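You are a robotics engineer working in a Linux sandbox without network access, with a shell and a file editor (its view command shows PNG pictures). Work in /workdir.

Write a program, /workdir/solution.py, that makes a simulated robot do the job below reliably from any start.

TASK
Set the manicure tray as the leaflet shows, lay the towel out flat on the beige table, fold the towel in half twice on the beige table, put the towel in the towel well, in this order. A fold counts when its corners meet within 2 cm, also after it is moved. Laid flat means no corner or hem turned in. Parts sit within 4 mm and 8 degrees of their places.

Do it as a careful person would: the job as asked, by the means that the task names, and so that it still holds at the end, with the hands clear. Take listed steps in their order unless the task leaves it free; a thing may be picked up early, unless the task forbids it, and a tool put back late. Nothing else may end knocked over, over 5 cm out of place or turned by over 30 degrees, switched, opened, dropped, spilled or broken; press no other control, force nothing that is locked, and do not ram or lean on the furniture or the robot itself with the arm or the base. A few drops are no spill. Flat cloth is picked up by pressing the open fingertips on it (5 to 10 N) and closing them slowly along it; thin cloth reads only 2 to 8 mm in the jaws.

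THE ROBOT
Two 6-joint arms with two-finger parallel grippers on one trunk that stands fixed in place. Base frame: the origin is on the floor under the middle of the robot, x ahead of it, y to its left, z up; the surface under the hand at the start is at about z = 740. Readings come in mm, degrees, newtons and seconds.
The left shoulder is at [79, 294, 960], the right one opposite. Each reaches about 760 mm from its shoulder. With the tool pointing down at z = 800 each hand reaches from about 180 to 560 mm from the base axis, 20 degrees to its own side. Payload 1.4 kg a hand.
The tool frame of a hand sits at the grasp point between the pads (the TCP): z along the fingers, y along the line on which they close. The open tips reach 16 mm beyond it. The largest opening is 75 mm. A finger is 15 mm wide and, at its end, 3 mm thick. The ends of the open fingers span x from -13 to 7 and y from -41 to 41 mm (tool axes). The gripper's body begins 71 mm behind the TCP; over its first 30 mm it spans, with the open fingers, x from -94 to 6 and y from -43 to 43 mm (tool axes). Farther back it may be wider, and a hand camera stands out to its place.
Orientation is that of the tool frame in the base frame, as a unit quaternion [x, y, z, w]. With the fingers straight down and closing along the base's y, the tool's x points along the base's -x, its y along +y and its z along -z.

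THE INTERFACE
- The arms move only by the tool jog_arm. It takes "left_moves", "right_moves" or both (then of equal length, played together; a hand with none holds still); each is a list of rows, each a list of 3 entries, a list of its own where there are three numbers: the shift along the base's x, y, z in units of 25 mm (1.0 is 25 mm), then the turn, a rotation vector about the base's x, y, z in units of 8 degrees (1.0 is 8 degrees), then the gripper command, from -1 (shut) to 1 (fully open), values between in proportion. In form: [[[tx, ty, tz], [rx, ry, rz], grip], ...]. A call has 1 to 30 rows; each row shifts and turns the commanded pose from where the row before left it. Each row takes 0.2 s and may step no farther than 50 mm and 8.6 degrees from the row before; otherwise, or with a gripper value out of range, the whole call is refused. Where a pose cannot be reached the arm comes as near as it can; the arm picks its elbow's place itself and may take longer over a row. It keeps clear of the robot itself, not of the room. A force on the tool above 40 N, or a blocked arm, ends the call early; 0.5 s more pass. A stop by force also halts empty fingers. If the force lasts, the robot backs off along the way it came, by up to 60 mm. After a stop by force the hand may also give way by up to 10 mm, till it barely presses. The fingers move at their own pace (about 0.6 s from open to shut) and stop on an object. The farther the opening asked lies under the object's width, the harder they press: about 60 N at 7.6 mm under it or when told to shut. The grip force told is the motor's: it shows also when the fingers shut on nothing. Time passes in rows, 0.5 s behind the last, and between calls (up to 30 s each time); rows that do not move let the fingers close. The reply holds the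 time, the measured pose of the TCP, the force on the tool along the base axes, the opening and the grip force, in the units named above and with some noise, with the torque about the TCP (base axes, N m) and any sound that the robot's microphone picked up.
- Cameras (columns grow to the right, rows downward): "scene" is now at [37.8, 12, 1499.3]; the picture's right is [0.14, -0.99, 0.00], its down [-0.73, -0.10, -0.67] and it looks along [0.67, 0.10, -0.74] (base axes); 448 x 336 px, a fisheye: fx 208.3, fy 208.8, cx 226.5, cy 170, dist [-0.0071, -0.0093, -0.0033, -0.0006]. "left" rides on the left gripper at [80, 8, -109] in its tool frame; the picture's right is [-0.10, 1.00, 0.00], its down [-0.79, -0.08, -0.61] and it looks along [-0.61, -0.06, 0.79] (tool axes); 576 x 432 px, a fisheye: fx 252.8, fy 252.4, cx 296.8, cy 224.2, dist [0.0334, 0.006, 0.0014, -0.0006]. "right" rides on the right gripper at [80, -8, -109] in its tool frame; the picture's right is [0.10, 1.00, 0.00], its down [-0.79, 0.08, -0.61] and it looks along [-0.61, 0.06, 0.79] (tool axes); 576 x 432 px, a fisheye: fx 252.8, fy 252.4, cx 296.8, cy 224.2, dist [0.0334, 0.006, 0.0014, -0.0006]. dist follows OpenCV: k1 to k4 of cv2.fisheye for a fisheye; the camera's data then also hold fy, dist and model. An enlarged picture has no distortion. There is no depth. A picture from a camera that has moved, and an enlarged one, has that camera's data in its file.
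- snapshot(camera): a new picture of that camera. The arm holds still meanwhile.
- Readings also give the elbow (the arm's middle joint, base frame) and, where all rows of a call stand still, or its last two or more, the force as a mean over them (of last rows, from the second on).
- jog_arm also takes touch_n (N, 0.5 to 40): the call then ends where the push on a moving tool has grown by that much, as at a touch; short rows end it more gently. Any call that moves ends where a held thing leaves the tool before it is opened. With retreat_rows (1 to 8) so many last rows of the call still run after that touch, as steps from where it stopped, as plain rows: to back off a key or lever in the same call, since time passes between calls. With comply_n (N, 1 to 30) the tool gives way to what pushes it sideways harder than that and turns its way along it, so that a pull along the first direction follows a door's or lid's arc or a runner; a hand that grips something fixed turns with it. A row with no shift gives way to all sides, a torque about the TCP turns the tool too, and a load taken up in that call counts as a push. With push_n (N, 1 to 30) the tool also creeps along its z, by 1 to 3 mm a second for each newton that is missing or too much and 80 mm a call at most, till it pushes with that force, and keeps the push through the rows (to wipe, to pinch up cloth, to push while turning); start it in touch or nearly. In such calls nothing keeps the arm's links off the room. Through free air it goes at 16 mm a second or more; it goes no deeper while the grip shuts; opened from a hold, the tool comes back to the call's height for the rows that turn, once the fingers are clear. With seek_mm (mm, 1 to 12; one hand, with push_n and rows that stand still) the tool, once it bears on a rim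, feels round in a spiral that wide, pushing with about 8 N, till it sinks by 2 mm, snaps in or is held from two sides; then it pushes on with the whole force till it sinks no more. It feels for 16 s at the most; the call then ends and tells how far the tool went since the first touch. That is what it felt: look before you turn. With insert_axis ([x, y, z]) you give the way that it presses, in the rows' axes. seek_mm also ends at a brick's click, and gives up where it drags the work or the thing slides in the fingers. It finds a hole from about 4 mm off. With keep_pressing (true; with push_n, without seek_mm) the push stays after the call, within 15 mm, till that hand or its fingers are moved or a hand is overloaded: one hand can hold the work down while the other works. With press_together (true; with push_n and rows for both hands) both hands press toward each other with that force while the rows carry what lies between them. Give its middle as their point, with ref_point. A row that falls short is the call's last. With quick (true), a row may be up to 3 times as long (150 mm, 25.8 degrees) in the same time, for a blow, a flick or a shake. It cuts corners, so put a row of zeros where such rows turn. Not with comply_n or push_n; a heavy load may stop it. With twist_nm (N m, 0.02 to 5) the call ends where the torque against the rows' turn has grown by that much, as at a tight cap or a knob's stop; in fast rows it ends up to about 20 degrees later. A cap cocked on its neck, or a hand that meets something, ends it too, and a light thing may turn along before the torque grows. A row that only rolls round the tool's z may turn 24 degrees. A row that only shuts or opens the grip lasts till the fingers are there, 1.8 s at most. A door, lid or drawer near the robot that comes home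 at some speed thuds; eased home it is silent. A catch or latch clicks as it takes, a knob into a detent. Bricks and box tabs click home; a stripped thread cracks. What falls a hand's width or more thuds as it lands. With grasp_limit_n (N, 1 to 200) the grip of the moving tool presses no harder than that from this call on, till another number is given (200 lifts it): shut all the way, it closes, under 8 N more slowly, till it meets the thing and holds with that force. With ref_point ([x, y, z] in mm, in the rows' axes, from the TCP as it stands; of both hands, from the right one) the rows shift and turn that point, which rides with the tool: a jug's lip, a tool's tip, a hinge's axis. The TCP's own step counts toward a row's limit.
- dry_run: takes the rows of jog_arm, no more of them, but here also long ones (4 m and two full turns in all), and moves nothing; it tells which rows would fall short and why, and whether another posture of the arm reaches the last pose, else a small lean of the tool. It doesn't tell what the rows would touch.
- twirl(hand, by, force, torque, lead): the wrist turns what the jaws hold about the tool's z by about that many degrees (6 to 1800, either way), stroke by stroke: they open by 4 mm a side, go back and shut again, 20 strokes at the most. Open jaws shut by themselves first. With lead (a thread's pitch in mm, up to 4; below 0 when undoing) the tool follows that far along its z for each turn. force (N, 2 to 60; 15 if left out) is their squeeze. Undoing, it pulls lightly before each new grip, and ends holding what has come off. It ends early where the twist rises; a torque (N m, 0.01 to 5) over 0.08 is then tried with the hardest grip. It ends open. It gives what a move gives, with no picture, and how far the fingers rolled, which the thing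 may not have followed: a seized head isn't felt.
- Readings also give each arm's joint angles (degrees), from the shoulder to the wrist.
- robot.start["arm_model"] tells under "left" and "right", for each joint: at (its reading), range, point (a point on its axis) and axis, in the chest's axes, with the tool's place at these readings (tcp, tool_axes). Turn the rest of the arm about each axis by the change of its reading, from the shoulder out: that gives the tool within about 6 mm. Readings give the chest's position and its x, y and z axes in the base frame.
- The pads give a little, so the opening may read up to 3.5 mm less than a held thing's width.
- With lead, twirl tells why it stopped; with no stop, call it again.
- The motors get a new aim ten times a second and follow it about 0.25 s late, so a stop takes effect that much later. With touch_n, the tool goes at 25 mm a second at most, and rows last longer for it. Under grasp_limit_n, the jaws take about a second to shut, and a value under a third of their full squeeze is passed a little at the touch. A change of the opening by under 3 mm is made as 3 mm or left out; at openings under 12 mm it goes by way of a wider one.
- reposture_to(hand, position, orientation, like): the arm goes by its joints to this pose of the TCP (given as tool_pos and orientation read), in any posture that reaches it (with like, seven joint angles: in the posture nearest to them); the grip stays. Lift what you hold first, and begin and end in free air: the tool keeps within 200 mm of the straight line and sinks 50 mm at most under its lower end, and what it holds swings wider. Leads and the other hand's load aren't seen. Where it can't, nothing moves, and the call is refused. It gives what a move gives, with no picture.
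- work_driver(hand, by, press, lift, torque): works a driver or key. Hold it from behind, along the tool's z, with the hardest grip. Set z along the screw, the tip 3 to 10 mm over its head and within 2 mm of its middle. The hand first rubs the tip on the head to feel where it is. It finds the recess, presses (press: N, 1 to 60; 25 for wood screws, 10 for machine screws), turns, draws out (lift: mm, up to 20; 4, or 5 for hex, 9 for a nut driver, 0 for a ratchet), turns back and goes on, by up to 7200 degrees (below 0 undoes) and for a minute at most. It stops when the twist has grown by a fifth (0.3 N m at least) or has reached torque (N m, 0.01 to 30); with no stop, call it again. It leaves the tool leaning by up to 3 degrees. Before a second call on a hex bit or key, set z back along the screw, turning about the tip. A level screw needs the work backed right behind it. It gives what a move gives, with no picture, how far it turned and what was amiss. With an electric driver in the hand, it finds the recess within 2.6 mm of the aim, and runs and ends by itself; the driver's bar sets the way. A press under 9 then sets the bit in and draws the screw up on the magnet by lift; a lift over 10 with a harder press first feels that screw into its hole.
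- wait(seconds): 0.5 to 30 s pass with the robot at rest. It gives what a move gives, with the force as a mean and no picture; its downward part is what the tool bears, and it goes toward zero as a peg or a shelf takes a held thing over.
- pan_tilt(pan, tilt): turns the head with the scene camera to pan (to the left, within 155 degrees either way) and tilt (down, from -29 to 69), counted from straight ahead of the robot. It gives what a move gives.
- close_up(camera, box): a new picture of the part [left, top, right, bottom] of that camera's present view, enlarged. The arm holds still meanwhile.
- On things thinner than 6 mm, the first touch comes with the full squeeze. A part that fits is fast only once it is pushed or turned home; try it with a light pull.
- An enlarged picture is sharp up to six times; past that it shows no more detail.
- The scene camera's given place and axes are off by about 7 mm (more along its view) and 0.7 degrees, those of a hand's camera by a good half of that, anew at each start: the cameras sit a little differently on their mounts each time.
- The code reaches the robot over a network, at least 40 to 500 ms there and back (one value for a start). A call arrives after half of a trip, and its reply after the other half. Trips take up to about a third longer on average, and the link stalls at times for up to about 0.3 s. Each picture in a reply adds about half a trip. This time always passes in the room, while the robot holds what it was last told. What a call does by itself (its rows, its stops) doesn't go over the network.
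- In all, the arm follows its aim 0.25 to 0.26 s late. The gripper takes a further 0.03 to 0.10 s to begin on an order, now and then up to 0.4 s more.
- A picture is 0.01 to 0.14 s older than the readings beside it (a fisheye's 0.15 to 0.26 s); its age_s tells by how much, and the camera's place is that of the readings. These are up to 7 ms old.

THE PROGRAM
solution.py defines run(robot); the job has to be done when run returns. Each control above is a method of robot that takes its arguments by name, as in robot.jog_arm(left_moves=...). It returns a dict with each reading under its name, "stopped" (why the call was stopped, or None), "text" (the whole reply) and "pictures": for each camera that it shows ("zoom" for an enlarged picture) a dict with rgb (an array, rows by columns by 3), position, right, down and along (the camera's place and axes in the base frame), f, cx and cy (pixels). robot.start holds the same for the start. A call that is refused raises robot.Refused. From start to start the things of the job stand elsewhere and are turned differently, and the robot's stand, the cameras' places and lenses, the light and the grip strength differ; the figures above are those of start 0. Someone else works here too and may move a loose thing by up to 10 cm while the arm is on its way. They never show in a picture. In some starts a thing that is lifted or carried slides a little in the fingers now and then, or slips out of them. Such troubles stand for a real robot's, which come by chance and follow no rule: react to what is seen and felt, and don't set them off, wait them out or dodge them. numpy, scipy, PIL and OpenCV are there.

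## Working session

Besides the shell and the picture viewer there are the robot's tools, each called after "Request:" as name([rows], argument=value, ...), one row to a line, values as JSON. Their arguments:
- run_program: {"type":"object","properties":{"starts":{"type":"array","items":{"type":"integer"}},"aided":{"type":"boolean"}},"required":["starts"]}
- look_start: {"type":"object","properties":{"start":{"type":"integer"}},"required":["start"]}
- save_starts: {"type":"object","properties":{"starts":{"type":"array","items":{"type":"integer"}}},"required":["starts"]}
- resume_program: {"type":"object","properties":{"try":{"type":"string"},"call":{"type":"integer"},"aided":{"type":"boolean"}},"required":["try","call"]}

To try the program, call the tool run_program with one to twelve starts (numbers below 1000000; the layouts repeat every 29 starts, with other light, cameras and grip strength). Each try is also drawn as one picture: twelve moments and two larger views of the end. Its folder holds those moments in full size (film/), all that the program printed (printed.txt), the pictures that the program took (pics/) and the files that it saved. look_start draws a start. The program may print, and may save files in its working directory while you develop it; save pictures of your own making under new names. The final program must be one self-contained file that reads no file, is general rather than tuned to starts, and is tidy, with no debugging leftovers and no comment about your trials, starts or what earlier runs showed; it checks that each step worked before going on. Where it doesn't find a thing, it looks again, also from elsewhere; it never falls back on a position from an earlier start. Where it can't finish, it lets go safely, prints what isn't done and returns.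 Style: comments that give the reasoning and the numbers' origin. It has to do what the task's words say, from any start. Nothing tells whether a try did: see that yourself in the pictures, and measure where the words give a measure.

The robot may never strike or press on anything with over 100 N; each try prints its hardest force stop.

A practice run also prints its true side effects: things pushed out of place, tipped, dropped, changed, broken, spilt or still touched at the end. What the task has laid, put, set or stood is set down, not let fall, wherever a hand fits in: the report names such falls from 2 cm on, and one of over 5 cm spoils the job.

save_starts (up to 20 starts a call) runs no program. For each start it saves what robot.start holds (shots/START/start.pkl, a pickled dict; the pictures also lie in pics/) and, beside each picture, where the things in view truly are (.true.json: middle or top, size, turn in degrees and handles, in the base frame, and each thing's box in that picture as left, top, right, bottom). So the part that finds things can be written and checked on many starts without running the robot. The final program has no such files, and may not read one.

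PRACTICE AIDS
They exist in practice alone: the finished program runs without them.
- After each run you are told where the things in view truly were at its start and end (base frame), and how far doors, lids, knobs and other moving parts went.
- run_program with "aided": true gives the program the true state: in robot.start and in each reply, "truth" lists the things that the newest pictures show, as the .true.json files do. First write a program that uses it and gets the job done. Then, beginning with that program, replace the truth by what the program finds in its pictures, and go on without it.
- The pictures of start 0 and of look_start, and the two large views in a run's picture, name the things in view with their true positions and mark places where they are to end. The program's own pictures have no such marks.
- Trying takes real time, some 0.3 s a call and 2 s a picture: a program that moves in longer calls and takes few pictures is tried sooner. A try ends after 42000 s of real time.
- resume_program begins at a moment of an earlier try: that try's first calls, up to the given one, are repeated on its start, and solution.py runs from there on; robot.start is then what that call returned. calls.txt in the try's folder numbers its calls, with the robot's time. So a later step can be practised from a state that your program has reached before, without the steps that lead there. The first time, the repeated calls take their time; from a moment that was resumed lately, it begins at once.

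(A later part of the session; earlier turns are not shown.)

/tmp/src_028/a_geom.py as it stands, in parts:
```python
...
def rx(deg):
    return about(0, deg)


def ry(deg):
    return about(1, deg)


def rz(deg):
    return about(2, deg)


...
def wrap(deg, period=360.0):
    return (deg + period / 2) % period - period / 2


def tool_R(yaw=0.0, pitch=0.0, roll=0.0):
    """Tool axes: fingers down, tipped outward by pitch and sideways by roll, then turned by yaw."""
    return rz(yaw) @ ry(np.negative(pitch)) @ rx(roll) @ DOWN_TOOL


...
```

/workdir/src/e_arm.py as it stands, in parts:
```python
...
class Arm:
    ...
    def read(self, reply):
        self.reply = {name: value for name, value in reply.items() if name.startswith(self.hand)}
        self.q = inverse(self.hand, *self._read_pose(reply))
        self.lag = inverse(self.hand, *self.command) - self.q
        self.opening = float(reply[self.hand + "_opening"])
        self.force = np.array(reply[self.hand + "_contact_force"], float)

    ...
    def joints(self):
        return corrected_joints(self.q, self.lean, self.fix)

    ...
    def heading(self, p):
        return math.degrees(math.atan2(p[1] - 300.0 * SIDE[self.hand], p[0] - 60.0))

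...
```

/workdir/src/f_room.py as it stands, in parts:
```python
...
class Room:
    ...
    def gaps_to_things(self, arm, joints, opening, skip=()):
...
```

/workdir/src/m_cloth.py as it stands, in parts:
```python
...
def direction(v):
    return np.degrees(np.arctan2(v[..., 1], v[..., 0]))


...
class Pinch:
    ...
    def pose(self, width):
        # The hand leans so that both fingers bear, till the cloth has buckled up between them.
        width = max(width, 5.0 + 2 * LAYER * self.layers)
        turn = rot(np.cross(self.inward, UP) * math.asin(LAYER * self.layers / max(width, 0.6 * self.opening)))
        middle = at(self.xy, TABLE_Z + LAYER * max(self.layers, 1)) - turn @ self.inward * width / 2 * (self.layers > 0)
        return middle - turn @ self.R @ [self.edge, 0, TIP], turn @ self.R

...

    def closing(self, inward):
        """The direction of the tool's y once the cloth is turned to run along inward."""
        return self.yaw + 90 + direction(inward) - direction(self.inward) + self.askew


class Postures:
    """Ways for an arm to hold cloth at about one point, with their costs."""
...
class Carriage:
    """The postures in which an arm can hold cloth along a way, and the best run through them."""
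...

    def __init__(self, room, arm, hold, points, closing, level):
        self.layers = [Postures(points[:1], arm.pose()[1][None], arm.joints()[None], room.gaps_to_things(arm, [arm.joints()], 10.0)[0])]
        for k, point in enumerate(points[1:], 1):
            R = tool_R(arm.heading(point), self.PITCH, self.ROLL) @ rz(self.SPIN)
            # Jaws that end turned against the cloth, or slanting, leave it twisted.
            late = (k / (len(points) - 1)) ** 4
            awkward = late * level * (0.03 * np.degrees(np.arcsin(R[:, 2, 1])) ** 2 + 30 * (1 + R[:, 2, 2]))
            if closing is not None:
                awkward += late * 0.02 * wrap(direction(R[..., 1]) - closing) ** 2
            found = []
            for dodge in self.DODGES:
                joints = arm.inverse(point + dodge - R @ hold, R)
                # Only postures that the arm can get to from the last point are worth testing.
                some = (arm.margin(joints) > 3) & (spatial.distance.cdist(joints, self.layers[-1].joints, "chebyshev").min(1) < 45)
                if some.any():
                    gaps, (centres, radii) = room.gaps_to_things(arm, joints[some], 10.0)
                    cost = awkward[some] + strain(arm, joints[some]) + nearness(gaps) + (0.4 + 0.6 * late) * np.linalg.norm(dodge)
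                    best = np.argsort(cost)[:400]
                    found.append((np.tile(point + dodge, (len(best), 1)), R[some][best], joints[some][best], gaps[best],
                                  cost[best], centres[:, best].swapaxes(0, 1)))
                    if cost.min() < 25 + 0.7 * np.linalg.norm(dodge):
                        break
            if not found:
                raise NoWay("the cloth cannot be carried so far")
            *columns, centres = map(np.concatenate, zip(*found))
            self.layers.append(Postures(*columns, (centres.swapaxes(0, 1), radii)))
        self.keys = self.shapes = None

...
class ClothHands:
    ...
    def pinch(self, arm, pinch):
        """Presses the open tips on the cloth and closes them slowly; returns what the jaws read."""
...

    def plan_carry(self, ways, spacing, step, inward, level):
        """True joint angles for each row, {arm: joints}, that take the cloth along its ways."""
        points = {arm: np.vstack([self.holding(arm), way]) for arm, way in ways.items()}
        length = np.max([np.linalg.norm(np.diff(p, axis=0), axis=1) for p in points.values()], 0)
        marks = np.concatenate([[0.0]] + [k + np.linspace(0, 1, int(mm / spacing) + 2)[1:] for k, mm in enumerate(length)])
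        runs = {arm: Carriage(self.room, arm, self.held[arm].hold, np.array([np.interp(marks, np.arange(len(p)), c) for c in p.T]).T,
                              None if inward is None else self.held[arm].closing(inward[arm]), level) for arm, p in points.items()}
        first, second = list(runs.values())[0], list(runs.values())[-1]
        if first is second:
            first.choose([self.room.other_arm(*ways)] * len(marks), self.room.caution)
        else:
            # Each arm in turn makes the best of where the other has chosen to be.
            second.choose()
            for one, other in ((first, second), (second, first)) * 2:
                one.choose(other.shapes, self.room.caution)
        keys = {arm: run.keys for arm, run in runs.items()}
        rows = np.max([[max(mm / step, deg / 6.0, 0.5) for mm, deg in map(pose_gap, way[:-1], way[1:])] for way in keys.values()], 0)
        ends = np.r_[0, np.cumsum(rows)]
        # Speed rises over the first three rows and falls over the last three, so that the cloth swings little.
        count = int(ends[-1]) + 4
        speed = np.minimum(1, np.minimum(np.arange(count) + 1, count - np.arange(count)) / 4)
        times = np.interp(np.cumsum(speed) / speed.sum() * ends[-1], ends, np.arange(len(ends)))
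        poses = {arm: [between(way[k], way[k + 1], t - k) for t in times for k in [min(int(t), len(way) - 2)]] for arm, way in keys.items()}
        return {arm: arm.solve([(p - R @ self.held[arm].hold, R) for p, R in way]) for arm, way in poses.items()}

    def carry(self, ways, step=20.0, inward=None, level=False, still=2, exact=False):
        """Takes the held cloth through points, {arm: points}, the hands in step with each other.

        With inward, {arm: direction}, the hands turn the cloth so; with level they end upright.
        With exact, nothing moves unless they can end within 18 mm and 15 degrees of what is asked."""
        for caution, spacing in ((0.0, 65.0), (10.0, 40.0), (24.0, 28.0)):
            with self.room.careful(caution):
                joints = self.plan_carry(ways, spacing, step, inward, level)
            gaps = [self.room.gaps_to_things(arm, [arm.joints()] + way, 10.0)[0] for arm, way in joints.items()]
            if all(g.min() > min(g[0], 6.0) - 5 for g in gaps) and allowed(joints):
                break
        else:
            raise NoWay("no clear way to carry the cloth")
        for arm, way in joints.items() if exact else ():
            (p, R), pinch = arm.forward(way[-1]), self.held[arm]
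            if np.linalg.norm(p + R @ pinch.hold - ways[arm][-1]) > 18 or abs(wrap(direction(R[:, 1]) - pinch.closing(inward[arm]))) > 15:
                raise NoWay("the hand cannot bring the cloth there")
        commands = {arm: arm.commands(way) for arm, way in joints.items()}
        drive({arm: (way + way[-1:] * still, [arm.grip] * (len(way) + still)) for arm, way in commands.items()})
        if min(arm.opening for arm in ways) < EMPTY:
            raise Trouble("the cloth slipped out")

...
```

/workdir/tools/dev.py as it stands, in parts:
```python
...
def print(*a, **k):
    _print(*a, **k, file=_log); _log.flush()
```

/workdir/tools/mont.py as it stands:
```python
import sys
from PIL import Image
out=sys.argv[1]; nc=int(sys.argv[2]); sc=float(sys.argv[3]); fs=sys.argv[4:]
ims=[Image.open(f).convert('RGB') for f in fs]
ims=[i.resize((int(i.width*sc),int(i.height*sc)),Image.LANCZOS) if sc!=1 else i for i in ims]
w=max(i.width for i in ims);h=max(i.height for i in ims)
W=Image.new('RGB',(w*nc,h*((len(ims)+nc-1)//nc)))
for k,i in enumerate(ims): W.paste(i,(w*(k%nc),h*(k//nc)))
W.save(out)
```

```bash
cd /workdir; for d in runs/044_*; do echo "== $d"; grep -v '^DBG calib' $d/log.txt | sed -E 's/\[\[.*\]\] open/open/; s/ sides \[[^]]*\]//' | grep -v '^ pinch' | cut -c1-200; grep -A6 Traceback $d/printed.txt | tail -3; done
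```

```text
== runs/044_start0
site [250. 160.] 0.0 fold -1 [250. 192.] 0.0 214.0 518.0
None call 9 t 9 open 0.28 top 810.0 area 247 rect [282. 127.]
turn_over call 36 t 81 open 0.81 top 761.0 area 702 rect [277. 262.]
lay_toward call 63 t 158 open 1.0 top 750.0 area 873 rect [341. 263.]
first_fold call 95 t 237 open 0.53 top 764.0 area 459 rect [176. 284.]
   GAPS [246. 269.  17.  25. 233. 257.] [[10, 269], [-8, 24], [0, 0], [-1, 257]] [751 746 743 743]
DBG resync left (np.float64(10.586574211884665), 2.1705380466386837)
second_fold call 111 t 273 open 0.27 top 779.0 area 237 rect [179. 151.]
   GAPS [11.  4. 14. 14. 20. 18.] [[9, 11], [3, 20], [14, 11], [0, 0]] [751 775 775 743]
put_in_well call 131 t 320 open 0.27 top 782.0 area 230 rect [141. 174.]
   GAPS [11.  4. 12. 10. 15.  8.] [[-11, 5], [-14, -6], [-8, 2], [0, 0]] [753 767 769 749]
DONE
== runs/044_start11
DBG resync right (np.float64(10.414886787712256), 2.687598812277915)
site [250. 240.] -10.0 fold 1 [350. 224.] -10.0 208.0 531.0
None call 10 t 10 open 0.29 top 809.0 area 247 rect [272. 129.]
DBG resync left (np.float64(9.11002434311543), 1.9123572256250643)
turn_over call 40 t 88 open 0.77 top 757.0 area 661 rect [259. 265.]
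lay_toward call 69 t 168 open 1.0 top 749.0 area 863 rect [340. 265.]
first_fold call 101 t 248 open 0.52 top 768.0 area 436 rect [171. 270.]
   GAPS [249. 243.  15.   7. 264. 258.] [[-4, 243], [3, -6], [0, 0], [-4, 258]] [750 758 743 744]
second_fold call 114 t 284 open 0.27 top 774.0 area 239 rect [180. 142.]
   GAPS [ 6.  2.  8.  8. 13.  8.] [[1, -2], [1, -8], [0, 0], [7, 4]] [762 749 743 768]
put_in_well call 129 t 329 open 0.27 top 781.0 area 229 rect [181. 137.]
   GAPS [ 9.  3.  7. 11. 15.  4.] [[0, -3], [5, -10], [0, 0], [0, 4]] [760 754 749 771]
DONE
== runs/044_start14
DBG resync right (np.float64(11.434532696909793), 2.350952627146964)
site [250. 176.] 0.0 fold 1 [360. 168.] -5.0 180.0 486.0
None call 114 t 150 open 0.27 top 808.0 area 238 rect [281. 125.]
DBG resync left (np.float64(9.445938242648293), 2.1991536931055258)
shift call 129 t 198 open 0.41 top 799.0 area 367 rect [357. 155.]
turn_over call 160 t 288 open 0.71 top 768.0 area 634 rect [252. 273.]
DBG resync right (np.float64(10.150825525375208), 1.7869296226653415)
lay_toward call 189 t 365 open 1.0 top 750.0 area 872 rect [343. 265.]
first_fold call 220 t 453 open 0.54 top 764.0 area 460 rect [177. 275.]
   GAPS [254. 243.  20.  20. 271. 259.] [[13, 242], [16, -12], [0, 0], [3, 259]] [750 751 743 743]
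second_fold call 235 t 493 open 0.29 top 784.0 area 258 rect [188. 150.]
   GAPS [ 4. 13. 27. 18. 31. 16.] [[11, -8], [14, -11], [0, 0], [-2, 16]] [756 748 743 766]
put_in_well call 252 t 541 open 0.28 top 781.0 area 237 rect [144. 181.]
   GAPS [ 7. 11. 34. 18. 41. 23.] [[9, 6], [15, 10], [0, 0], [-20, -12]] [761 753 749 761]
DONE
== runs/044_start16
DBG resync right (np.float64(11.324167903299875), 2.5764589440539196)
site [250. 176.] 0.0 fold -1 [250. 176.] 0.0 204.0 534.0
None call 10 t 10 open 0.28 top 806.0 area 238 rect [281. 122.]
turn_over call 38 t 95 open 0.81 top 762.0 area 718 rect [280. 274.]
lay_toward call 66 t 168 open 0.99 top 750.0 area 868 rect [340. 264.]
first_fold call 98 t 246 open 0.52 top 760.0 area 448 rect [172. 273.]
   GAPS [252. 264.   7.  13. 245. 257.] [[1, 264], [-4, 12], [0, 0], [0, 257]] [751 750 743 743]
second_fold call 112 t 278 open 0.28 top 774.0 area 240 rect [182. 145.]
   GAPS [13.  7.  7. 14. 19.  9.] [[0, 7], [4, 19], [7, 5], [0, 0]] [749 762 767 743]
put_in_well call 129 t 324 open 0.28 top 778.0 area 228 rect [142. 172.]
   GAPS [11.  8.  8. 16. 19. 10.] [[-6, 4], [-16, 10], [-1, 10], [0, 0]] [755 767 772 749]
DONE
== runs/044_start19
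DBG resync right (np.float64(12.359877940742296), 2.8365822429617222)
site [250. 144.] 0.0 fold 1 [250. 136.] 0.0 210.0 527.0
None call 10 t 12 open 0.29 top 808.0 area 257 rect [282. 127.]
turn_over call 39 t 105 open 0.82 top 761.0 area 719 rect [298. 260.]
lay_toward call 66 t 184 open 1.0 top 749.0 area 871 rect [342. 262.]
first_fold call 97 t 274 open 0.52 top 761.0 area 447 rect [174. 272.]
   GAPS [251. 243.  14.  11. 265. 257.] [[-1, 243], [6, -8], [0, 0], [-3, 257]] [751 749 743 745]
second_fold call 110 t 313 open 0.27 top 776.0 area 236 rect [184. 138.]
   GAPS [1. 9. 8. 9. 8. 4.] [[2, -8], [3, -8], [0, 0], [4, 0]] [758 747 743 764]
put_in_well call 126 t 360 open 0.28 top 777.0 area 229 rect [138. 173.]
   GAPS [ 0. 16. 10. 16. 10.  6.] [[16, 3], [16, 3], [0, 0], [6, -1]] [762 752 749 770]
DONE
== runs/044_start2
DBG resync right (np.float64(11.381055018535896), 2.6011912263264545)
site [250. 128.] 0.0 fold 1 [360. 120.] -5.0 184.0 435.0
None call 10 t 11 open 0.28 top 811.0 area 238 rect [281. 120.]
shift call 24 t 50 open 0.37 top 788.0 area 312 rect [254. 158.]
shift call 38 t 81 open 0.38 top 792.0 area 318 rect [252. 160.]
turn_over call 66 t 164 open 0.36 top 799.0 area 327 rect [197. 270.]
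draw_out call 83 t 215 open 0.48 top 775.0 area 407 rect [410. 153.]
turn_over call 111 t 306 open 0.65 top 777.0 area 577 rect [284. 273.]
shift call 125 t 343 open 0.67 top 779.0 area 589 rect [283. 273.]
lay_toward call 154 t 425 open 1.0 top 749.0 area 859 rect [344. 263.]
TROUBLE cap
== runs/044_start21
DBG resync right (np.float64(12.885989441681625), 2.6966602990583124)
site [230. 264.] -5.0 fold 1 [260. 240.] -5.0 196.0 533.0
None call 10 t 10 open 0.28 top 807.0 area 242 rect [287. 125.]
turn_over call 40 t 107 open 0.7 top 763.0 area 604 rect [241. 269.]
lay_toward call 70 t 180 open 0.92 top 760.0 area 791 rect [324. 268.]
shift call 83 t 212 open 0.9 top 766.0 area 770 rect [323. 260.]
shift call 97 t 244 open 0.88 top 764.0 area 755 rect [330. 262.]
draw_out call 113 t 285 open 0.51 top 775.0 area 421 rect [383. 181.]
draw_out call 130 t 330 open 0.44 top 777.0 area 390 rect [399. 134.]
DBG resync right (np.float64(9.516444540674662), 1.7397761006228907)
turn_over call 159 t 409 open 0.66 top 775.0 area 582 rect [246. 276.]
TROUBLE cap
== runs/044_start25
DBG resync right (np.float64(12.41092370801521), 2.535858354906761)
site [280. 160.] 0.0 fold -1 [290. 160.] 0.0 262.0 472.0
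None call 10 t 10 open 0.29 top 808.0 area 266 rect [290. 129.]
DBG resync right (np.float64(9.778476787094357), 2.032932746034326)
turn_over call 41 t 92 open 0.79 top 763.0 area 698 rect [283. 266.]
DBG resync right (np.float64(9.889884936565457), 1.7749543680392166)
lay_toward call 70 t 171 open 0.99 top 759.0 area 855 rect [338. 268.]
shift call 84 t 200 open 0.98 top 751.0 area 855 rect [339. 263.]
DBG resync right (np.float64(9.874392398707002), 1.9652843836884213)
first_fold call 117 t 291 open 0.52 top 759.0 area 450 rect [174. 277.]
   GAPS [254. 264.   7.  10. 247. 257.] [[2, 264], [-1, 10], [0, 0], [3, 257]] [750 749 743 743]
second_fold call 134 t 326 open 0.27 top 788.0 area 238 rect [174. 163.]
   GAPS [36. 22.  8. 24. 42. 24.] [[-3, 7], [14, 39], [18, 16], [0, 0]] [749 759 762 743]
draw_out call 151 t 370 open 0.33 top 801.0 area 292 rect [264. 167.]
DBG resync right (np.float64(9.747516225275996), 2.1412553283318516)
turn_over call 178 t 470 open 0.26 top 789.0 area 224 rect [193. 160.]
TROUBLE cap
== runs/044_start26
DBG resync right (np.float64(11.884785713224485), 2.6009565598312467)
site [250. 176.] 0.0 fold -1 [250. 176.] 0.0 192.0 535.0
None call 10 t 11 open 0.28 top 808.0 area 255 rect [281. 127.]
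turn_over call 38 t 97 open 0.84 top 760.0 area 741 rect [292. 262.]
DBG resync right (np.float64(9.315441761670826), 2.1203870402197085)
lay_toward call 67 t 175 open 0.98 top 759.0 area 846 rect [339. 266.]
shift call 81 t 207 open 0.99 top 757.0 area 852 rect [340. 263.]
shift call 95 t 239 open 0.92 top 770.0 area 790 rect [341. 262.]
draw_out call 112 t 291 open 0.66 top 793.0 area 581 rect [339. 239.]
turn_over call 141 t 378 open 0.56 top 770.0 area 507 rect [208. 314.]
shift call 155 t 412 open 0.57 top 769.0 area 514 rect [205. 323.]
TROUBLE cap
== runs/044_start27
DBG resync right (np.float64(10.080904192473504), 2.33840589209866)
site [270.   0.] -20.0 fold -1 [270. 280.] 0.0 250.0 582.0
None call 10 t 9 open 0.26 top 814.0 area 242 rect [280. 130.]
Towel: the left hand got no cloth
shift call 36 t 62 open 0.26 top 810.0 area 239 rect [270. 130.]
Towel: the left hand got no cloth
shift call 61 t 115 open 0.28 top 804.0 area 253 rect [153. 234.]
Towel: the left hand got no cloth
draw_out call 85 t 164 open 0.28 top 803.0 area 249 rect [154. 228.]
Towel: no clear way to carry the cloth
TROUBLE no clear way to carry the cloth
== runs/044_start5
site [260. 128.] 0.0 fold -1 [240. 128.] 0.0 202.0 419.0
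None call 113 t 115 open 0.25 top 809.0 area 218 rect [272. 126.]
shift call 127 t 154 open 0.39 top 789.0 area 330 rect [307. 157.]
DBG resync right (np.float64(9.953742758248689), 1.9246460223983408)
turn_over call 155 t 231 open 0.57 top 793.0 area 514 rect [242. 299.]
draw_out call 172 t 277 open 0.37 top 781.0 area 308 rect [319. 151.]
shift call 186 t 311 open 0.4 top 779.0 area 327 rect [343. 152.]
shift call 198 t 342 open 0.41 top 776.0 area 334 rect [361. 149.]
draw_out call 215 t 395 open 0.45 top 777.0 area 373 rect [356. 159.]
DBG resync right (np.float64(10.380382077512191), 2.2736907531274437)
turn_over call 244 t 471 open 0.53 top 789.0 area 456 rect [284. 198.]
TROUBLE cap
== runs/044_start7
DBG resync left (np.float64(11.995065903100048), 2.575812128988124)
site [230. 224.] 0.0 fold -1 [260. 224.] 0.0 202.0 521.0
None call 10 t 11 open 0.23 top 811.0 area 210 rect [273. 116.]
shift call 24 t 51 open 0.35 top 799.0 area 296 rect [288. 133.]
shift call 38 t 90 open 0.64 top 785.0 area 557 rect [278. 258.]
DBG resync right (np.float64(9.641369177266919), 2.547315026040681)
lay_toward call 68 t 170 open 0.94 top 762.0 area 802 rect [321. 268.]
  STOP the arm stopped: row 6 (row 6: the arm would meet the robot's body; short by 5.0 mm and 1.0 degrees) [('left', [30.0, 12.0, 74.0, -114.0, 27.0, 44.0], {'wall': (18, 131), 'sill': (36, 226), 'bo
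Towel: the arm stopped: row 6 (row 6: the arm would meet the robot's body; short by 5.0 mm and 1.0 degrees)
turn_over call 82 t 203 open 0.94 top 762.0 area 802 rect [320. 273.]
shift call 95 t 238 open 0.92 top 761.0 area 805 rect [337. 261.]
shift call 108 t 270 open 0.93 top 760.0 area 802 rect [330. 266.]
draw_out call 125 t 320 open 0.63 top 769.0 area 545 rect [369. 214.]
TROUBLE cap
```

```bash
cd /workdir && python tools/mont.py v/m.png 8 0.55 $(for s in 26 25 21 7; do ls runs/044_start$s/t*.png; done) && python -c "
from PIL import Image; print(Image.open('/workdir/v/m.png').size)"
```

```text
(1648, 968)
```

View /workdir/v/m.png

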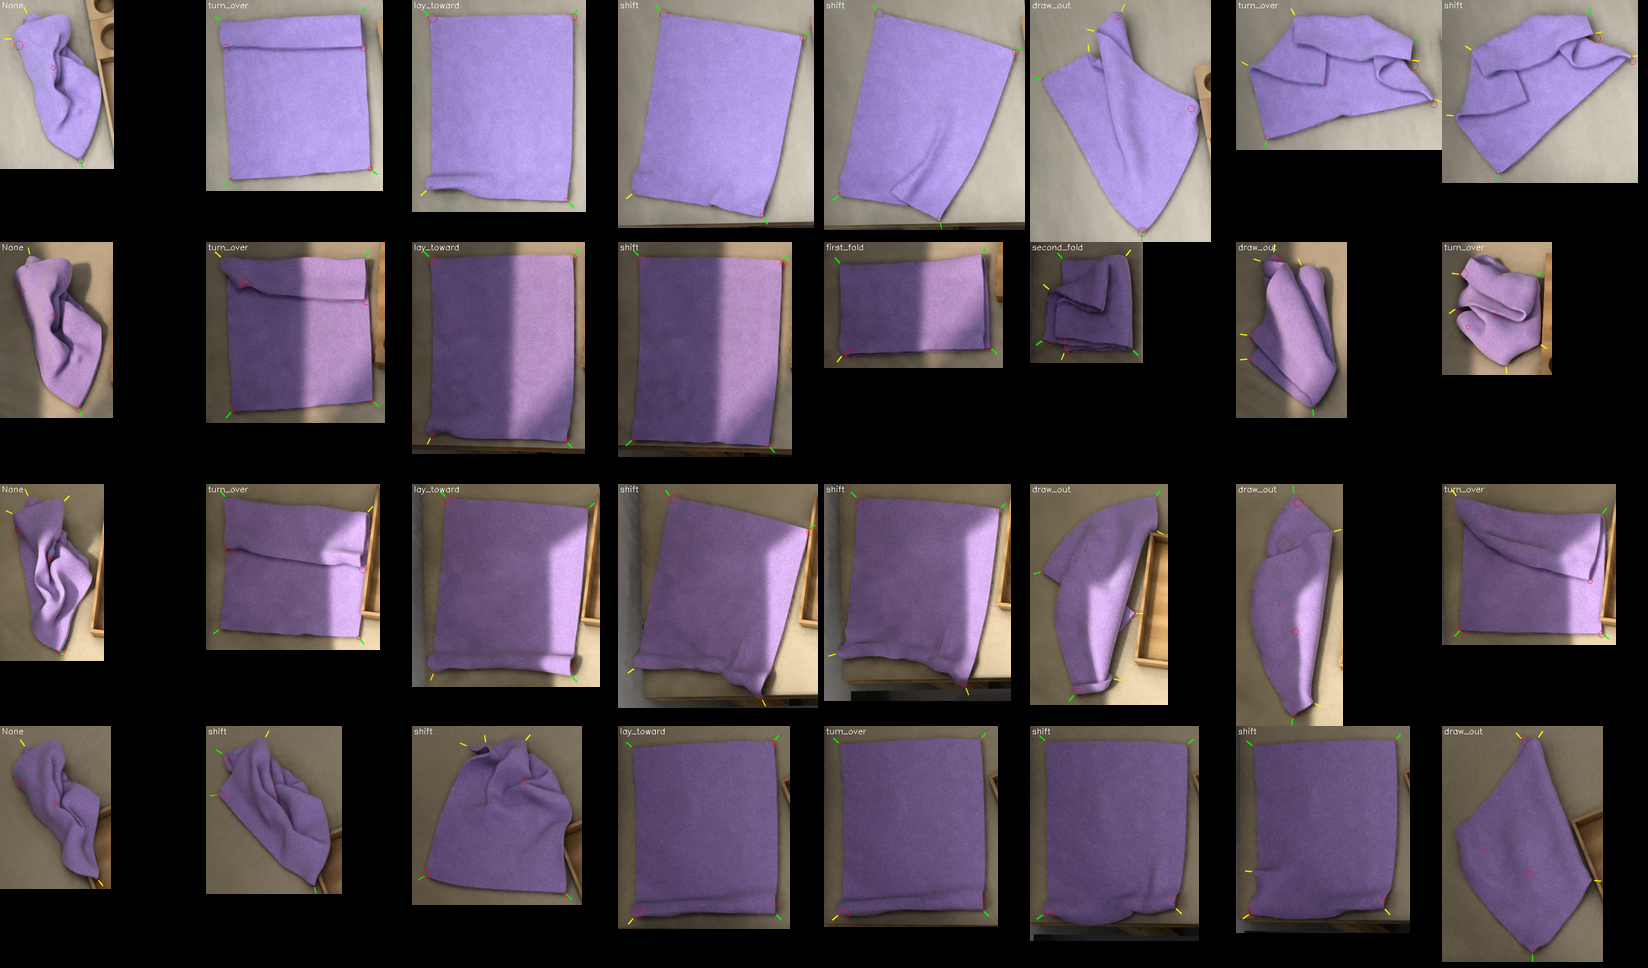

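```bash
cd /workdir && python tools/mont.py v/m.png 8 0.55 $(for s in 2 5; do ls runs/044_start$s/t*.png; done; ls runs/044_start14/t*.png; ls runs/044_start27/t*.png) ; for s in 2 5 14 27; do echo == $s; grep pinch runs/044_start$s/log.txt | cut -c1-100 | head -8; done
```

```text
== 2
 pinch left [423.4 198.2] L 1 op 60.0 cost 0 yaw -263 tilt 0 -> 2.3
 pinch left [473.  165.8] L 0 op 48.0 cost 3 yaw -15 tilt 0 -> 8.8
 pinch left [353.  261.9] L 1 op 54.0 cost 26 yaw -92 tilt 38 -> 4.7
 pinch right [415.3 143.5] L 2 op 56.0 cost 18 yaw -264 tilt 20 -> 8.3
 pinch left [507.6 138.7] L 1 op 60.0 cost 19 yaw -269 tilt 10 -> 6.8
 pinch left [436.  276.6] L 2 op 56.0 cost 7 yaw 30 tilt 10 -> 6.2
 pinch right [314.4 175.8] L 1 op 54.0 cost 13 yaw 66 tilt 30 -> 6.0
 pinch left [395.1 241.5] L 1 op 60.0 cost 0 yaw -73 tilt 0 -> 7.5
== 5
 pinch left [547.2 181.4] L 0 op 48.0 cost 1 yaw 20 tilt 10 -> 2.9
 pinch left [482.1 244.6] L 2 op 56.0 cost 4 yaw 28 tilt 10 -> 7.0
 pinch right [355. 141.] L 1 op 54.0 cost 16 yaw 64 tilt 30 -> 6.1
 pinch left [603.8 392.1] L 0 op 48.0 cost 39 yaw 80 tilt 49 -> 7.0
 pinch left [473.  180.4] L 1 op 60.0 cost 0 yaw 30 tilt 0 -> 6.7
 pinch left [273.3 169.4] L 0 op 48.0 cost 1 yaw -30 tilt 0 -> 7.0
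 pinch left [534.1 156.8] L 1 op 60.0 cost 4 yaw -134 tilt 10 -> 7.2
 pinch left [391.9 241.3] L 1 op 54.0 cost 14 yaw 36 tilt 20 -> 3.8
== 14
 pinch left [406.1 298. ] L 0 op 48.0 cost 0 yaw 38 tilt 0 -> 8.4
 pinch left [362.5 324.3] L 2 op 56.0 cost 10 yaw 33 tilt 0 -> 4.5
 pinch right [248.2 198. ] L 0 op 48.0 cost 16 yaw 70 tilt 30 -> 4.2
 pinch left [390.  438.6] L 1 op 54.0 cost 25 yaw -265 tilt 38 -> 3.8
 pinch right [382.4 212.3] L 1 op 54.0 cost 13 yaw 83 tilt 30 -> 3.8
 pinch left [293.8 417.7] L 1 op 54.0 cost 11 yaw -80 tilt 20 -> 3.8
 pinch right [298.7 191.1] L 1 op 54.0 cost 20 yaw 83 tilt 38 -> 6.3
 pinch left [472.  372.4] L 2 op 58.0 cost 0 yaw -9 tilt 0 -> 5.9
== 27
 pinch left [633.1 332.1] L 0 op 48.0 cost 11 yaw -33 tilt 30 -> 0.0
 pinch left [633.1 332.1] L 0 op 55.0 cost 11 yaw -33 tilt 30 -> 0.0
 pinch left [633.1 332.1] L 0 op 62.0 cost 11 yaw -33 tilt 30 -> 0.0
 pinch left [615.2 322.9] L 0 op 48.0 cost 8 yaw -243 tilt 20 -> 0.0
 pinch left [615.2 322.9] L 0 op 55.0 cost 8 yaw -243 tilt 20 -> 0.0
 pinch left [615.2 322.9] L 0 op 62.0 cost 8 yaw -243 tilt 20 -> 0.0
 pinch left [594.5 334.6] L 0 op 48.0 cost 5 yaw -25 tilt 20 -> 0.0
 pinch left [594.5 334.6] L 0 op 55.0 cost 5 yaw -25 tilt 20 -> 0.0
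```

View /workdir/v/m.png

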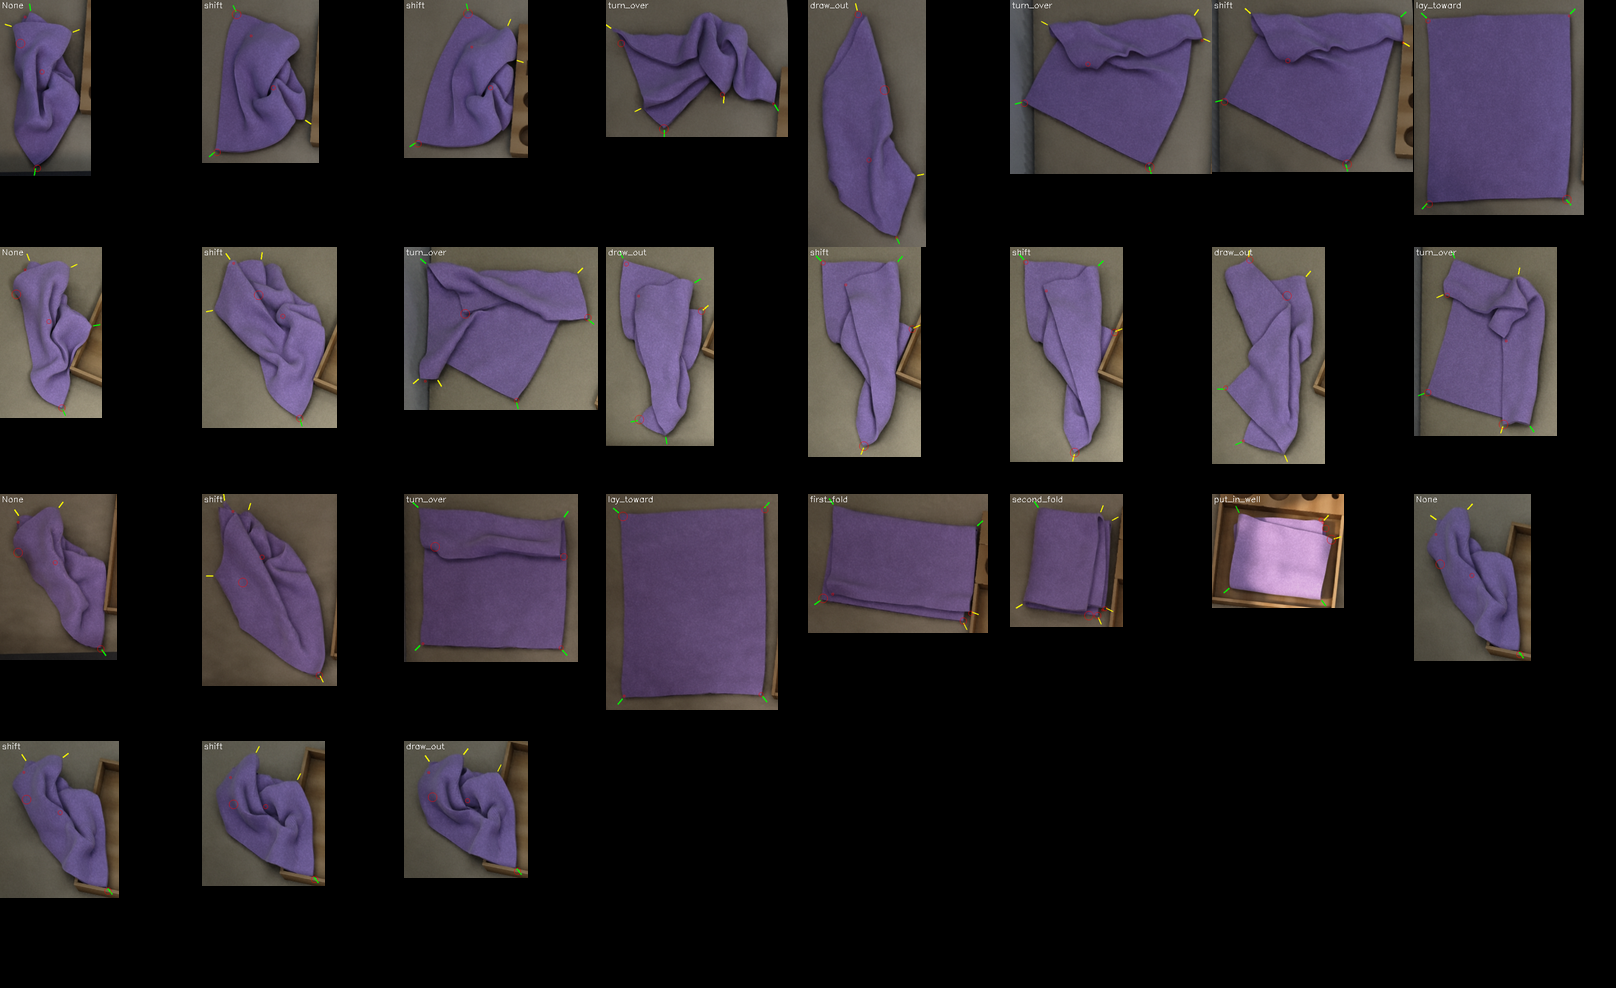

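```bash
cd /workdir && ls runs/044_start25 runs/044_start25/film | head -60 | tr '\n' ' '; sed -n '118,130p' runs/044_start25/calls.txt | cut -c1-260; cat tools/rows.py | head -30; for s in 0 11 14 16 19 25; do echo == $s; grep pinch runs/044_start$s/log.txt | cut -c1-100 | tail -4; done; cat /tmp/pt.py; cat tools/plan_test.py
```

```text
runs/044_start25: calls.txt ck_10.pkl ck_117.pkl ck_134.pkl ck_151.pkl ck_178.pkl ck_41.pkl ck_70.pkl ck_84.pkl film film.png log.txt pics printed.txt solution.py t01.pkl t01.png t02.pkl t02.png t03.pkl t03.png t04.pkl t04.png t05.pkl t05.png t06.pkl t06.png t07.pkl t07.png t08.pkl t08.png  runs/044_start25/film: 00_0s.png 01_13s.png 02_50s.png 03_86s.png 04_117s.png 05_150s.png 06_201s.png 07_240s.png 08_315s.png 09_371s.png 10_456s.png 11_472s.png 118 293.1 s dry_run
119 297.7 s jog_arm
120 297.9 s snapshot
121 300.0 s jog_arm
122 301.2 s jog_arm
123 306.7 s jog_arm
124 307.6 s reposture_to
125 308.6 s reposture_to
126 310.4 s jog_arm
127 311.2 s dry_run
128 315.2 s jog_arm
129 319.0 s jog_arm
130 322.3 s jog_arm
# rows.py out height run-prefix [starts]: one row of own pictures for each start
import sys,glob,cv2,numpy as np
out,h,pre=sys.argv[1],int(sys.argv[2]),sys.argv[3]; rows=[]
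ds=[f'/workdir/runs/{pre}_start{s}' for s in sys.argv[4:]] or sorted(glob.glob(f'/workdir/runs/{pre}_*'))
for d in ds:
    ims=[cv2.imread(f) for f in sorted(glob.glob(d+'/t*.png'))]
    if not ims: continue
    ims=[cv2.resize(i,None,fx=min(h/400,h/i.shape[0]),fy=min(h/400,h/i.shape[0]),interpolation=cv2.INTER_AREA) for i in ims]
    r=np.hstack([np.pad(i,((0,h-i.shape[0]),(0,3),(0,0))) for i in ims]); cv2.putText(r,d.split('start')[1],(2,h-5),0,.6,(0,255,255),2); rows.append(r)
w=max(r.shape[1] for r in rows); cv2.imwrite(out,np.vstack([np.pad(r,((0,0),(0,w-r.shape[1]),(0,0))) for r in rows]))
== 0
 pinch left [295.9 405.3] L 1 op 54.0 cost 7 yaw -74 tilt 0 -> 4.1
 pinch right [290.3 178.4] L 1 op 54.0 cost 12 yaw 87 tilt 20 -> 5.4
 pinch left [341.  236.9] L 2 op 58.0 cost 0 yaw 8 tilt 0 -> 7.2
 pinch left [306.  404.8] L 4.7 op 73.0 cost 3 yaw -84 tilt 0 -> 12.7
== 11
 pinch left [334.8 470.3] L 1 op 54.0 cost 23 yaw -265 tilt 30 -> 4.0
 pinch right [295.4 250. ] L 1 op 54.0 cost 15 yaw 69 tilt 30 -> 3.6
 pinch left [471.5 423.1] L 2 op 58.0 cost 0 yaw -11 tilt 0 -> 6.8
 pinch left [427.9 274.6] L 4.7 op 73.0 cost 0 yaw -100 tilt 0 -> 12.8
== 14
 pinch left [293.8 417.7] L 1 op 54.0 cost 11 yaw -80 tilt 20 -> 3.8
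 pinch right [298.7 191.1] L 1 op 54.0 cost 20 yaw 83 tilt 38 -> 6.3
 pinch left [472.  372.4] L 2 op 58.0 cost 0 yaw -9 tilt 0 -> 5.9
 pinch left [437.  228.4] L 4.7 op 73.0 cost 0 yaw -97 tilt 0 -> 10.1
== 16
 pinch left [291.9 418.8] L 1 op 54.0 cost 4 yaw -84 tilt 0 -> 4.2
 pinch right [287.7 193.4] L 1 op 54.0 cost 9 yaw 88 tilt 20 -> 3.8
 pinch left [327.3 212.9] L 2 op 58.0 cost 0 yaw 2 tilt 0 -> 12.2
 pinch left [309.3 374.4] L 4.7 op 73.0 cost 0 yaw -90 tilt 0 -> 14.1
== 19
 pinch left [301.9 386.4] L 1 op 54.0 cost 11 yaw -83 tilt 20 -> 5.0
 pinch right [291.7 162.7] L 1 op 54.0 cost 1 yaw 81 tilt 10 -> 4.0
 pinch left [322.1 342.8] L 2 op 58.0 cost 0 yaw 4 tilt 0 -> 7.8
 pinch left [321.3 190.6] L 4.7 op 73.0 cost 0 yaw -84 tilt 0 -> 11.8
== 25
 pinch left [380.  203.8] L 2 op 58.0 cost 41 yaw -7 tilt 44 -> 8.5
 pinch left [430.4 385.9] L 1 op 60.0 cost 9 yaw -48 tilt 20 -> 4.2
 pinch left [395.5 314.1] L 0 op 48.0 cost 8 yaw -246 tilt 10 -> 9.0
 pinch right [344.  222.2] L 1 op 54.0 cost 22 yaw 54 tilt 38 -> 6.6
import sys; ns=list(map(int,sys.argv[1:])); sys.argv=sys.argv[:1]
src=open('/workdir/tools/plan_test.py').read(); exec(src[:src.index("if __name__")])
o0,c0=pickle.load(open('/workdir/runs/026_start19/t01.pkl','rb'))[2:]
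def rect(S,u0,u1,v0,v1): return poly([S.at(u0,v0),S.at(u1,v0),S.at(u1,v1),S.at(u0,v1)])
for n in ns:
    m,rig=fake(n); T=Towel(rig); F=Folding(T); c=np.array(m.truth['towel']['own_corners'])[:,:2]
    R=rz(direction(c[0]-c[2])-direction(c0[0,:2]-c0[2,:2]))[:2,:2]; o=Outline((o0-c0[2,:2])@R.T+c[2]); t0=time.process_time(); msg=[]; S=T.site; G=F.site
    def heap():
        st,a=T.next_step(o,[],False); msg.append(st.__name__+(' %.0f %.0f'%(a[0].length,a[0].cost) if st.__name__=='turn_over' else '')); st(*a)
    def toward():
        st,a=T.next_step(rect(S,40,260,0,260),[],False); msg.append(st.__name__); st(*a)
    for name,f in (('heap',heap),('toward',toward),('f1',lambda:F.first_fold(rect(S,0,332,0,260))),('f2',lambda:F.second_fold(rect(G,15,187,0,266))),
                   ('well',lambda:F.put_in_well(rect(G,10,190,*((0,140) if F.side>0 else (126,266)))))):
        T.still_there=lambda:None; T.see=lambda: rect(G,15,180,0,260)
        try: f(); rig.rest_both()
        except Trouble as e:
            msg.append((name,str(e),[a.pose()[0].round().tolist() for a in rig.arms.values()])); m,rig=fake(n); T=Towel(rig); F=Folding(T)
    print(n,F.side,G.origin,'wall %.0f tray %.0f'%(rig.side-G.at(60,263)[1],min(s.distance(at(G.at(u,-3),744)) for u in (0,90,180) for s in rig.room.solids.values())),'%.0f'%direction(G.ahead),'cpu %.0f'%(time.process_time()-t0),msg,flush=True)
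# planning only, on an ideal robot, for every layout: heap hem -> turn_over -> lay_toward
import time,io,contextlib
src=open('/workdir/tools/mock.py').read(); exec(src[:src.index('os.makedirs')]); exec(open('/workdir/tools/devcloth.py').read())
class M2(Mock):
    def dry_run(s,**k): return dict(text='ok')
def fake(n):
    m=M2(n); m.truth=truth(n); rig=Rig(m); t=m.truth; tb=t['beige table']; rig.front=tb['top'][0]-412; rig.side=tb['top'][1]+915
    for a in rig.arms.values(): a.set_fix(np.zeros(29))
    rig.room.solids["wall"] = upright_box([-600, rig.side + 12, 0], [1500, rig.side + 500, 2500]); rig.room.solids["sill"] = upright_box([-600, rig.side - 38, 985], [rig.front + 200, rig.side + 500, 1035])
    tr=t['manicure tray']; rig.set_tray(np.r_[tr['centre'][:2],tr['yaw']])
    true_solids(rig,m)
    for k in [k for k in rig.room.solids if ' ' in k and not k.startswith('set') and k!='manicure board']: del rig.room.solids[k]
    for h,a in rig.arms.items(): m.pose[h]=a.command=forward(h,rig.rest_joints(h)); a.read(m.rep())
    rig.overview(); return m,rig
def poly(P):
    P=np.array(P,float); pts=np.vstack([a+(b-a)*np.arange(0,1,1/np.linalg.norm(b-a))[:,None] for a,b in zip(P,np.roll(P,-1,0))]); return Outline(pts)
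if __name__=='__main__':
  o0,c0=pickle.load(open('/workdir/runs/026_start19/t01.pkl','rb'))[2:]
  for n in map(int,sys.argv[1:]):
    m,rig=fake(n); T=Towel(rig); c=np.array(m.truth['towel']['own_corners'])[:,:2]
    R=rz(direction(c[0]-c[2])-direction(c0[0,:2]-c0[2,:2]))[:2,:2]; o=Outline((o0-c0[2,:2])@R.T+c[2]); t0=time.process_time(); msg=[]
    hems=hems_of(o); h=hems[0]; S=T.site
    for name,f in (('heap',lambda: T.turn_over(h) if T.room_for_right(h) else (msg.append('SHIFT'),T.shift(o,h))),('toward',lambda:T.lay_toward(hems_of(poly([S.at(0,0),S.at(332,0),S.at(332,260),S.at(0,260)]))[0] if 0 else min(hems_of(poly([S.at(0,0),S.at(332,0),S.at(332,260),S.at(0,260)]))[:2],key=lambda h:h.holds[0][0][0])))):
        try: f(); rig.rest_both()
        except Trouble as e:
            msg.append((name,str(e),[a.pose()[0].round().tolist() for a in rig.arms.values()])); m,rig=fake(n); T=Towel(rig)
    print(n,S.origin,'%.0f'%direction(S.ahead),'reach %.0f'%S.reach(738),'hem cost %.0f span %.0f'%(h.cost,h.span),[round(x.cost) for x in hems[1:3]],'cpu %.0f t %.0f'%(time.process_time()-t0,m.t),msg,flush=True)
```

```bash
cd /workdir && python - <<'E'
import re
def sub(f,a,b,n=1):
    s=open(f).read(); assert a in s,(f,a[:50]); open(f,'w').write(s.replace(a,b) if n==0 else s.replace(a,b,n))
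m='src/m_cloth.py'
sub(m,'''    def closing(self, inward):
        """The direction of the tool's y once the cloth is turned to run along inward."""
        return self.yaw + 90 + direction(inward) - direction(self.inward) + self.askew
''','''    def turned(self, inward):
        """The tool's axes once the cloth is turned, lying level, to run along inward."""
        return rz(direction(inward) - direction(self.inward) + self.askew) @ self.R

    def closing(self, inward):
        return direction(self.turned(inward)[:, 1])
''')
sub(m,'''    def __init__(self, room, arm, hold, points, closing, level):
        self.layers = [Postures(points[:1], arm.pose()[1][None], arm.joints()[None], room.gaps_to_things(arm, [arm.joints()], 10.0)[0])]
        for k, point in enumerate(points[1:], 1):
            R = tool_R(arm.heading(point), self.PITCH, self.ROLL) @ rz(self.SPIN)
            # Jaws that end turned against the cloth, or slanting, leave it twisted.
            late = (k / (len(points) - 1)) ** 4
            awkward = late * level * (0.03 * np.degrees(np.arcsin(R[:, 2, 1])) ** 2 + 30 * (1 + R[:, 2, 2]))
            if closing is not None:
                awkward += late * 0.02 * wrap(direction(R[..., 1]) - closing) ** 2
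            found = []
''','''    LEANS = np.array([ry(a) @ rx(b) for a in (-30, -20, -10, 0, 10, 20, 30) for b in (-12, 0, 12)])

    def __init__(self, room, arm, pinch, points, inward, steady):
        self.layers = [Postures(points[:1], arm.pose()[1][None], arm.joints()[None], room.gaps_to_things(arm, [arm.joints()], 10.0)[0])]
        hold, wanted = pinch.hold, pinch.R if inward is None else pinch.turned(inward)
        for k, point in enumerate(points[1:], 1):
            R = np.vstack([tool_R(arm.heading(point), self.PITCH, self.ROLL) @ rz(self.SPIN), wanted @ self.LEANS])
            # Jaws that end turned against the cloth, or that slant it, leave it twisted.
            late = (k / (len(points) - 1)) ** 4
            slant, turn = np.degrees(np.arccos(np.clip(R[:, 2] @ wanted[2], -1, 1))), wrap(direction(R[..., 1]) - direction(wanted[:, 1]))
            awkward = (inward is not None) * (max(late, steady) * 0.025 * slant ** 2 + late * (0.02 * turn ** 2 + 0.5 * np.abs(turn)))
            found = []
''')
sub(m,'''    def plan_carry(self, ways, spacing, step, inward, level):''','''    def plan_carry(self, ways, spacing, step, inward, steady):''')
sub(m,'''        runs = {arm: Carriage(self.room, arm, self.held[arm].hold, np.array([np.interp(marks, np.arange(len(p)), c) for c in p.T]).T,
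                              None if inward is None else self.held[arm].closing(inward[arm]), level) for arm, p in points.items()}''',
'''        runs = {arm: Carriage(self.room, arm, self.held[arm], np.array([np.interp(marks, np.arange(len(p)), c) for c in p.T]).T,
                              inward and inward[arm], steady) for arm, p in points.items()}''')
sub(m,'''inward=None, level=False, still=2, exact=False):''','''inward=None, steady=False, still=2, exact=False):''')
sub(m,'''the hands turn the cloth so; with level they end upright.''','''the hands turn the cloth so and end level; with steady they stay level.''')
sub(m,'''self.plan_carry(ways, spacing, step, inward, level)''','''self.plan_carry(ways, spacing, step, inward, steady)''')
E
grep -n "level\|True" src/n_towel.py src/o_fold.py | cut -c1-200
```

```text
src/n_towel.py:185:        level = 0.5 * np.median(score[score > 0.3]) if (score > 0.3).any() else 1.0
src/n_towel.py:186:        rings = cv2.findContours((score > level).astype(np.uint8), cv2.RETR_EXTERNAL, cv2.CHAIN_APPROX_NONE)[0]
src/n_towel.py:190:        ring = ring[:, 0] if cv2.contourArea(ring, oriented=True) > 0 else ring[::-1, 0]
src/n_towel.py:232:    def carry_hem(self, hem, way, step, level=False, still=2, site=None):
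src/n_towel.py:240:        self.hands.carry(ways, step, {arm: hem.sense * site.ahead for arm in ways}, level, still)
src/n_towel.py:247:        self.carry_hem(hem, [(far - 5, HANG + 10), (far - 150, HANG - 55), (DEPTH + 40, 50), (DEPTH, 10)], 16, True)
src/n_towel.py:257:        self.carry_hem(hem, [(-10, HANG + 25), (180, HANG - 50), (far, max(60, HANG + 60 - far)), (end, 16)], 16, True)
src/n_towel.py:290:        self.hands.carry({arm: [at(far + (end - far) * 0.33, 1050), at(site.at(75, 70), 775), at(end, 758)]}, 22, level=True)
src/o_fold.py:3:# Outlines (length and width) between which the corners of a fold can meet within 2 cm. True
src/o_fold.py:56:        towel.carry_hem(hem, [(0, HANG + 10), (120, HANG - 45), (225, 122), (205, 132)], 14, True, site=site)
src/o_fold.py:64:        towel.carry_hem(hem, [(166, 130), (104, 86), (DEPTH - 6, 34)], 10, True, site=landed)
src/o_fold.py:76:        self.hands.carry({self.arm: [at(near + s * outward + k * ahead, TABLE_Z + z) for s, k, z in way]}, 10, {self.arm: -outward}, True)
src/o_fold.py:86:        hands.carry({arm: [at(middle + (10 - hold) * ahead, TABLE_Z + 50), at(over, TABLE_Z + hang + 15), at(over, 1000)]}, 14, {arm: ahead}, True)
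src/o_fold.py:91:                hands.carry({arm: way}, 12, {arm: -lead}, True, exact=True)
src/o_fold.py:95:        hands.carry({arm: [at(over, TABLE_Z + hang + 50), at(middle - (hold + 20) * ahead, TABLE_Z + 36)]}, 12, {arm: ahead}, True)
```

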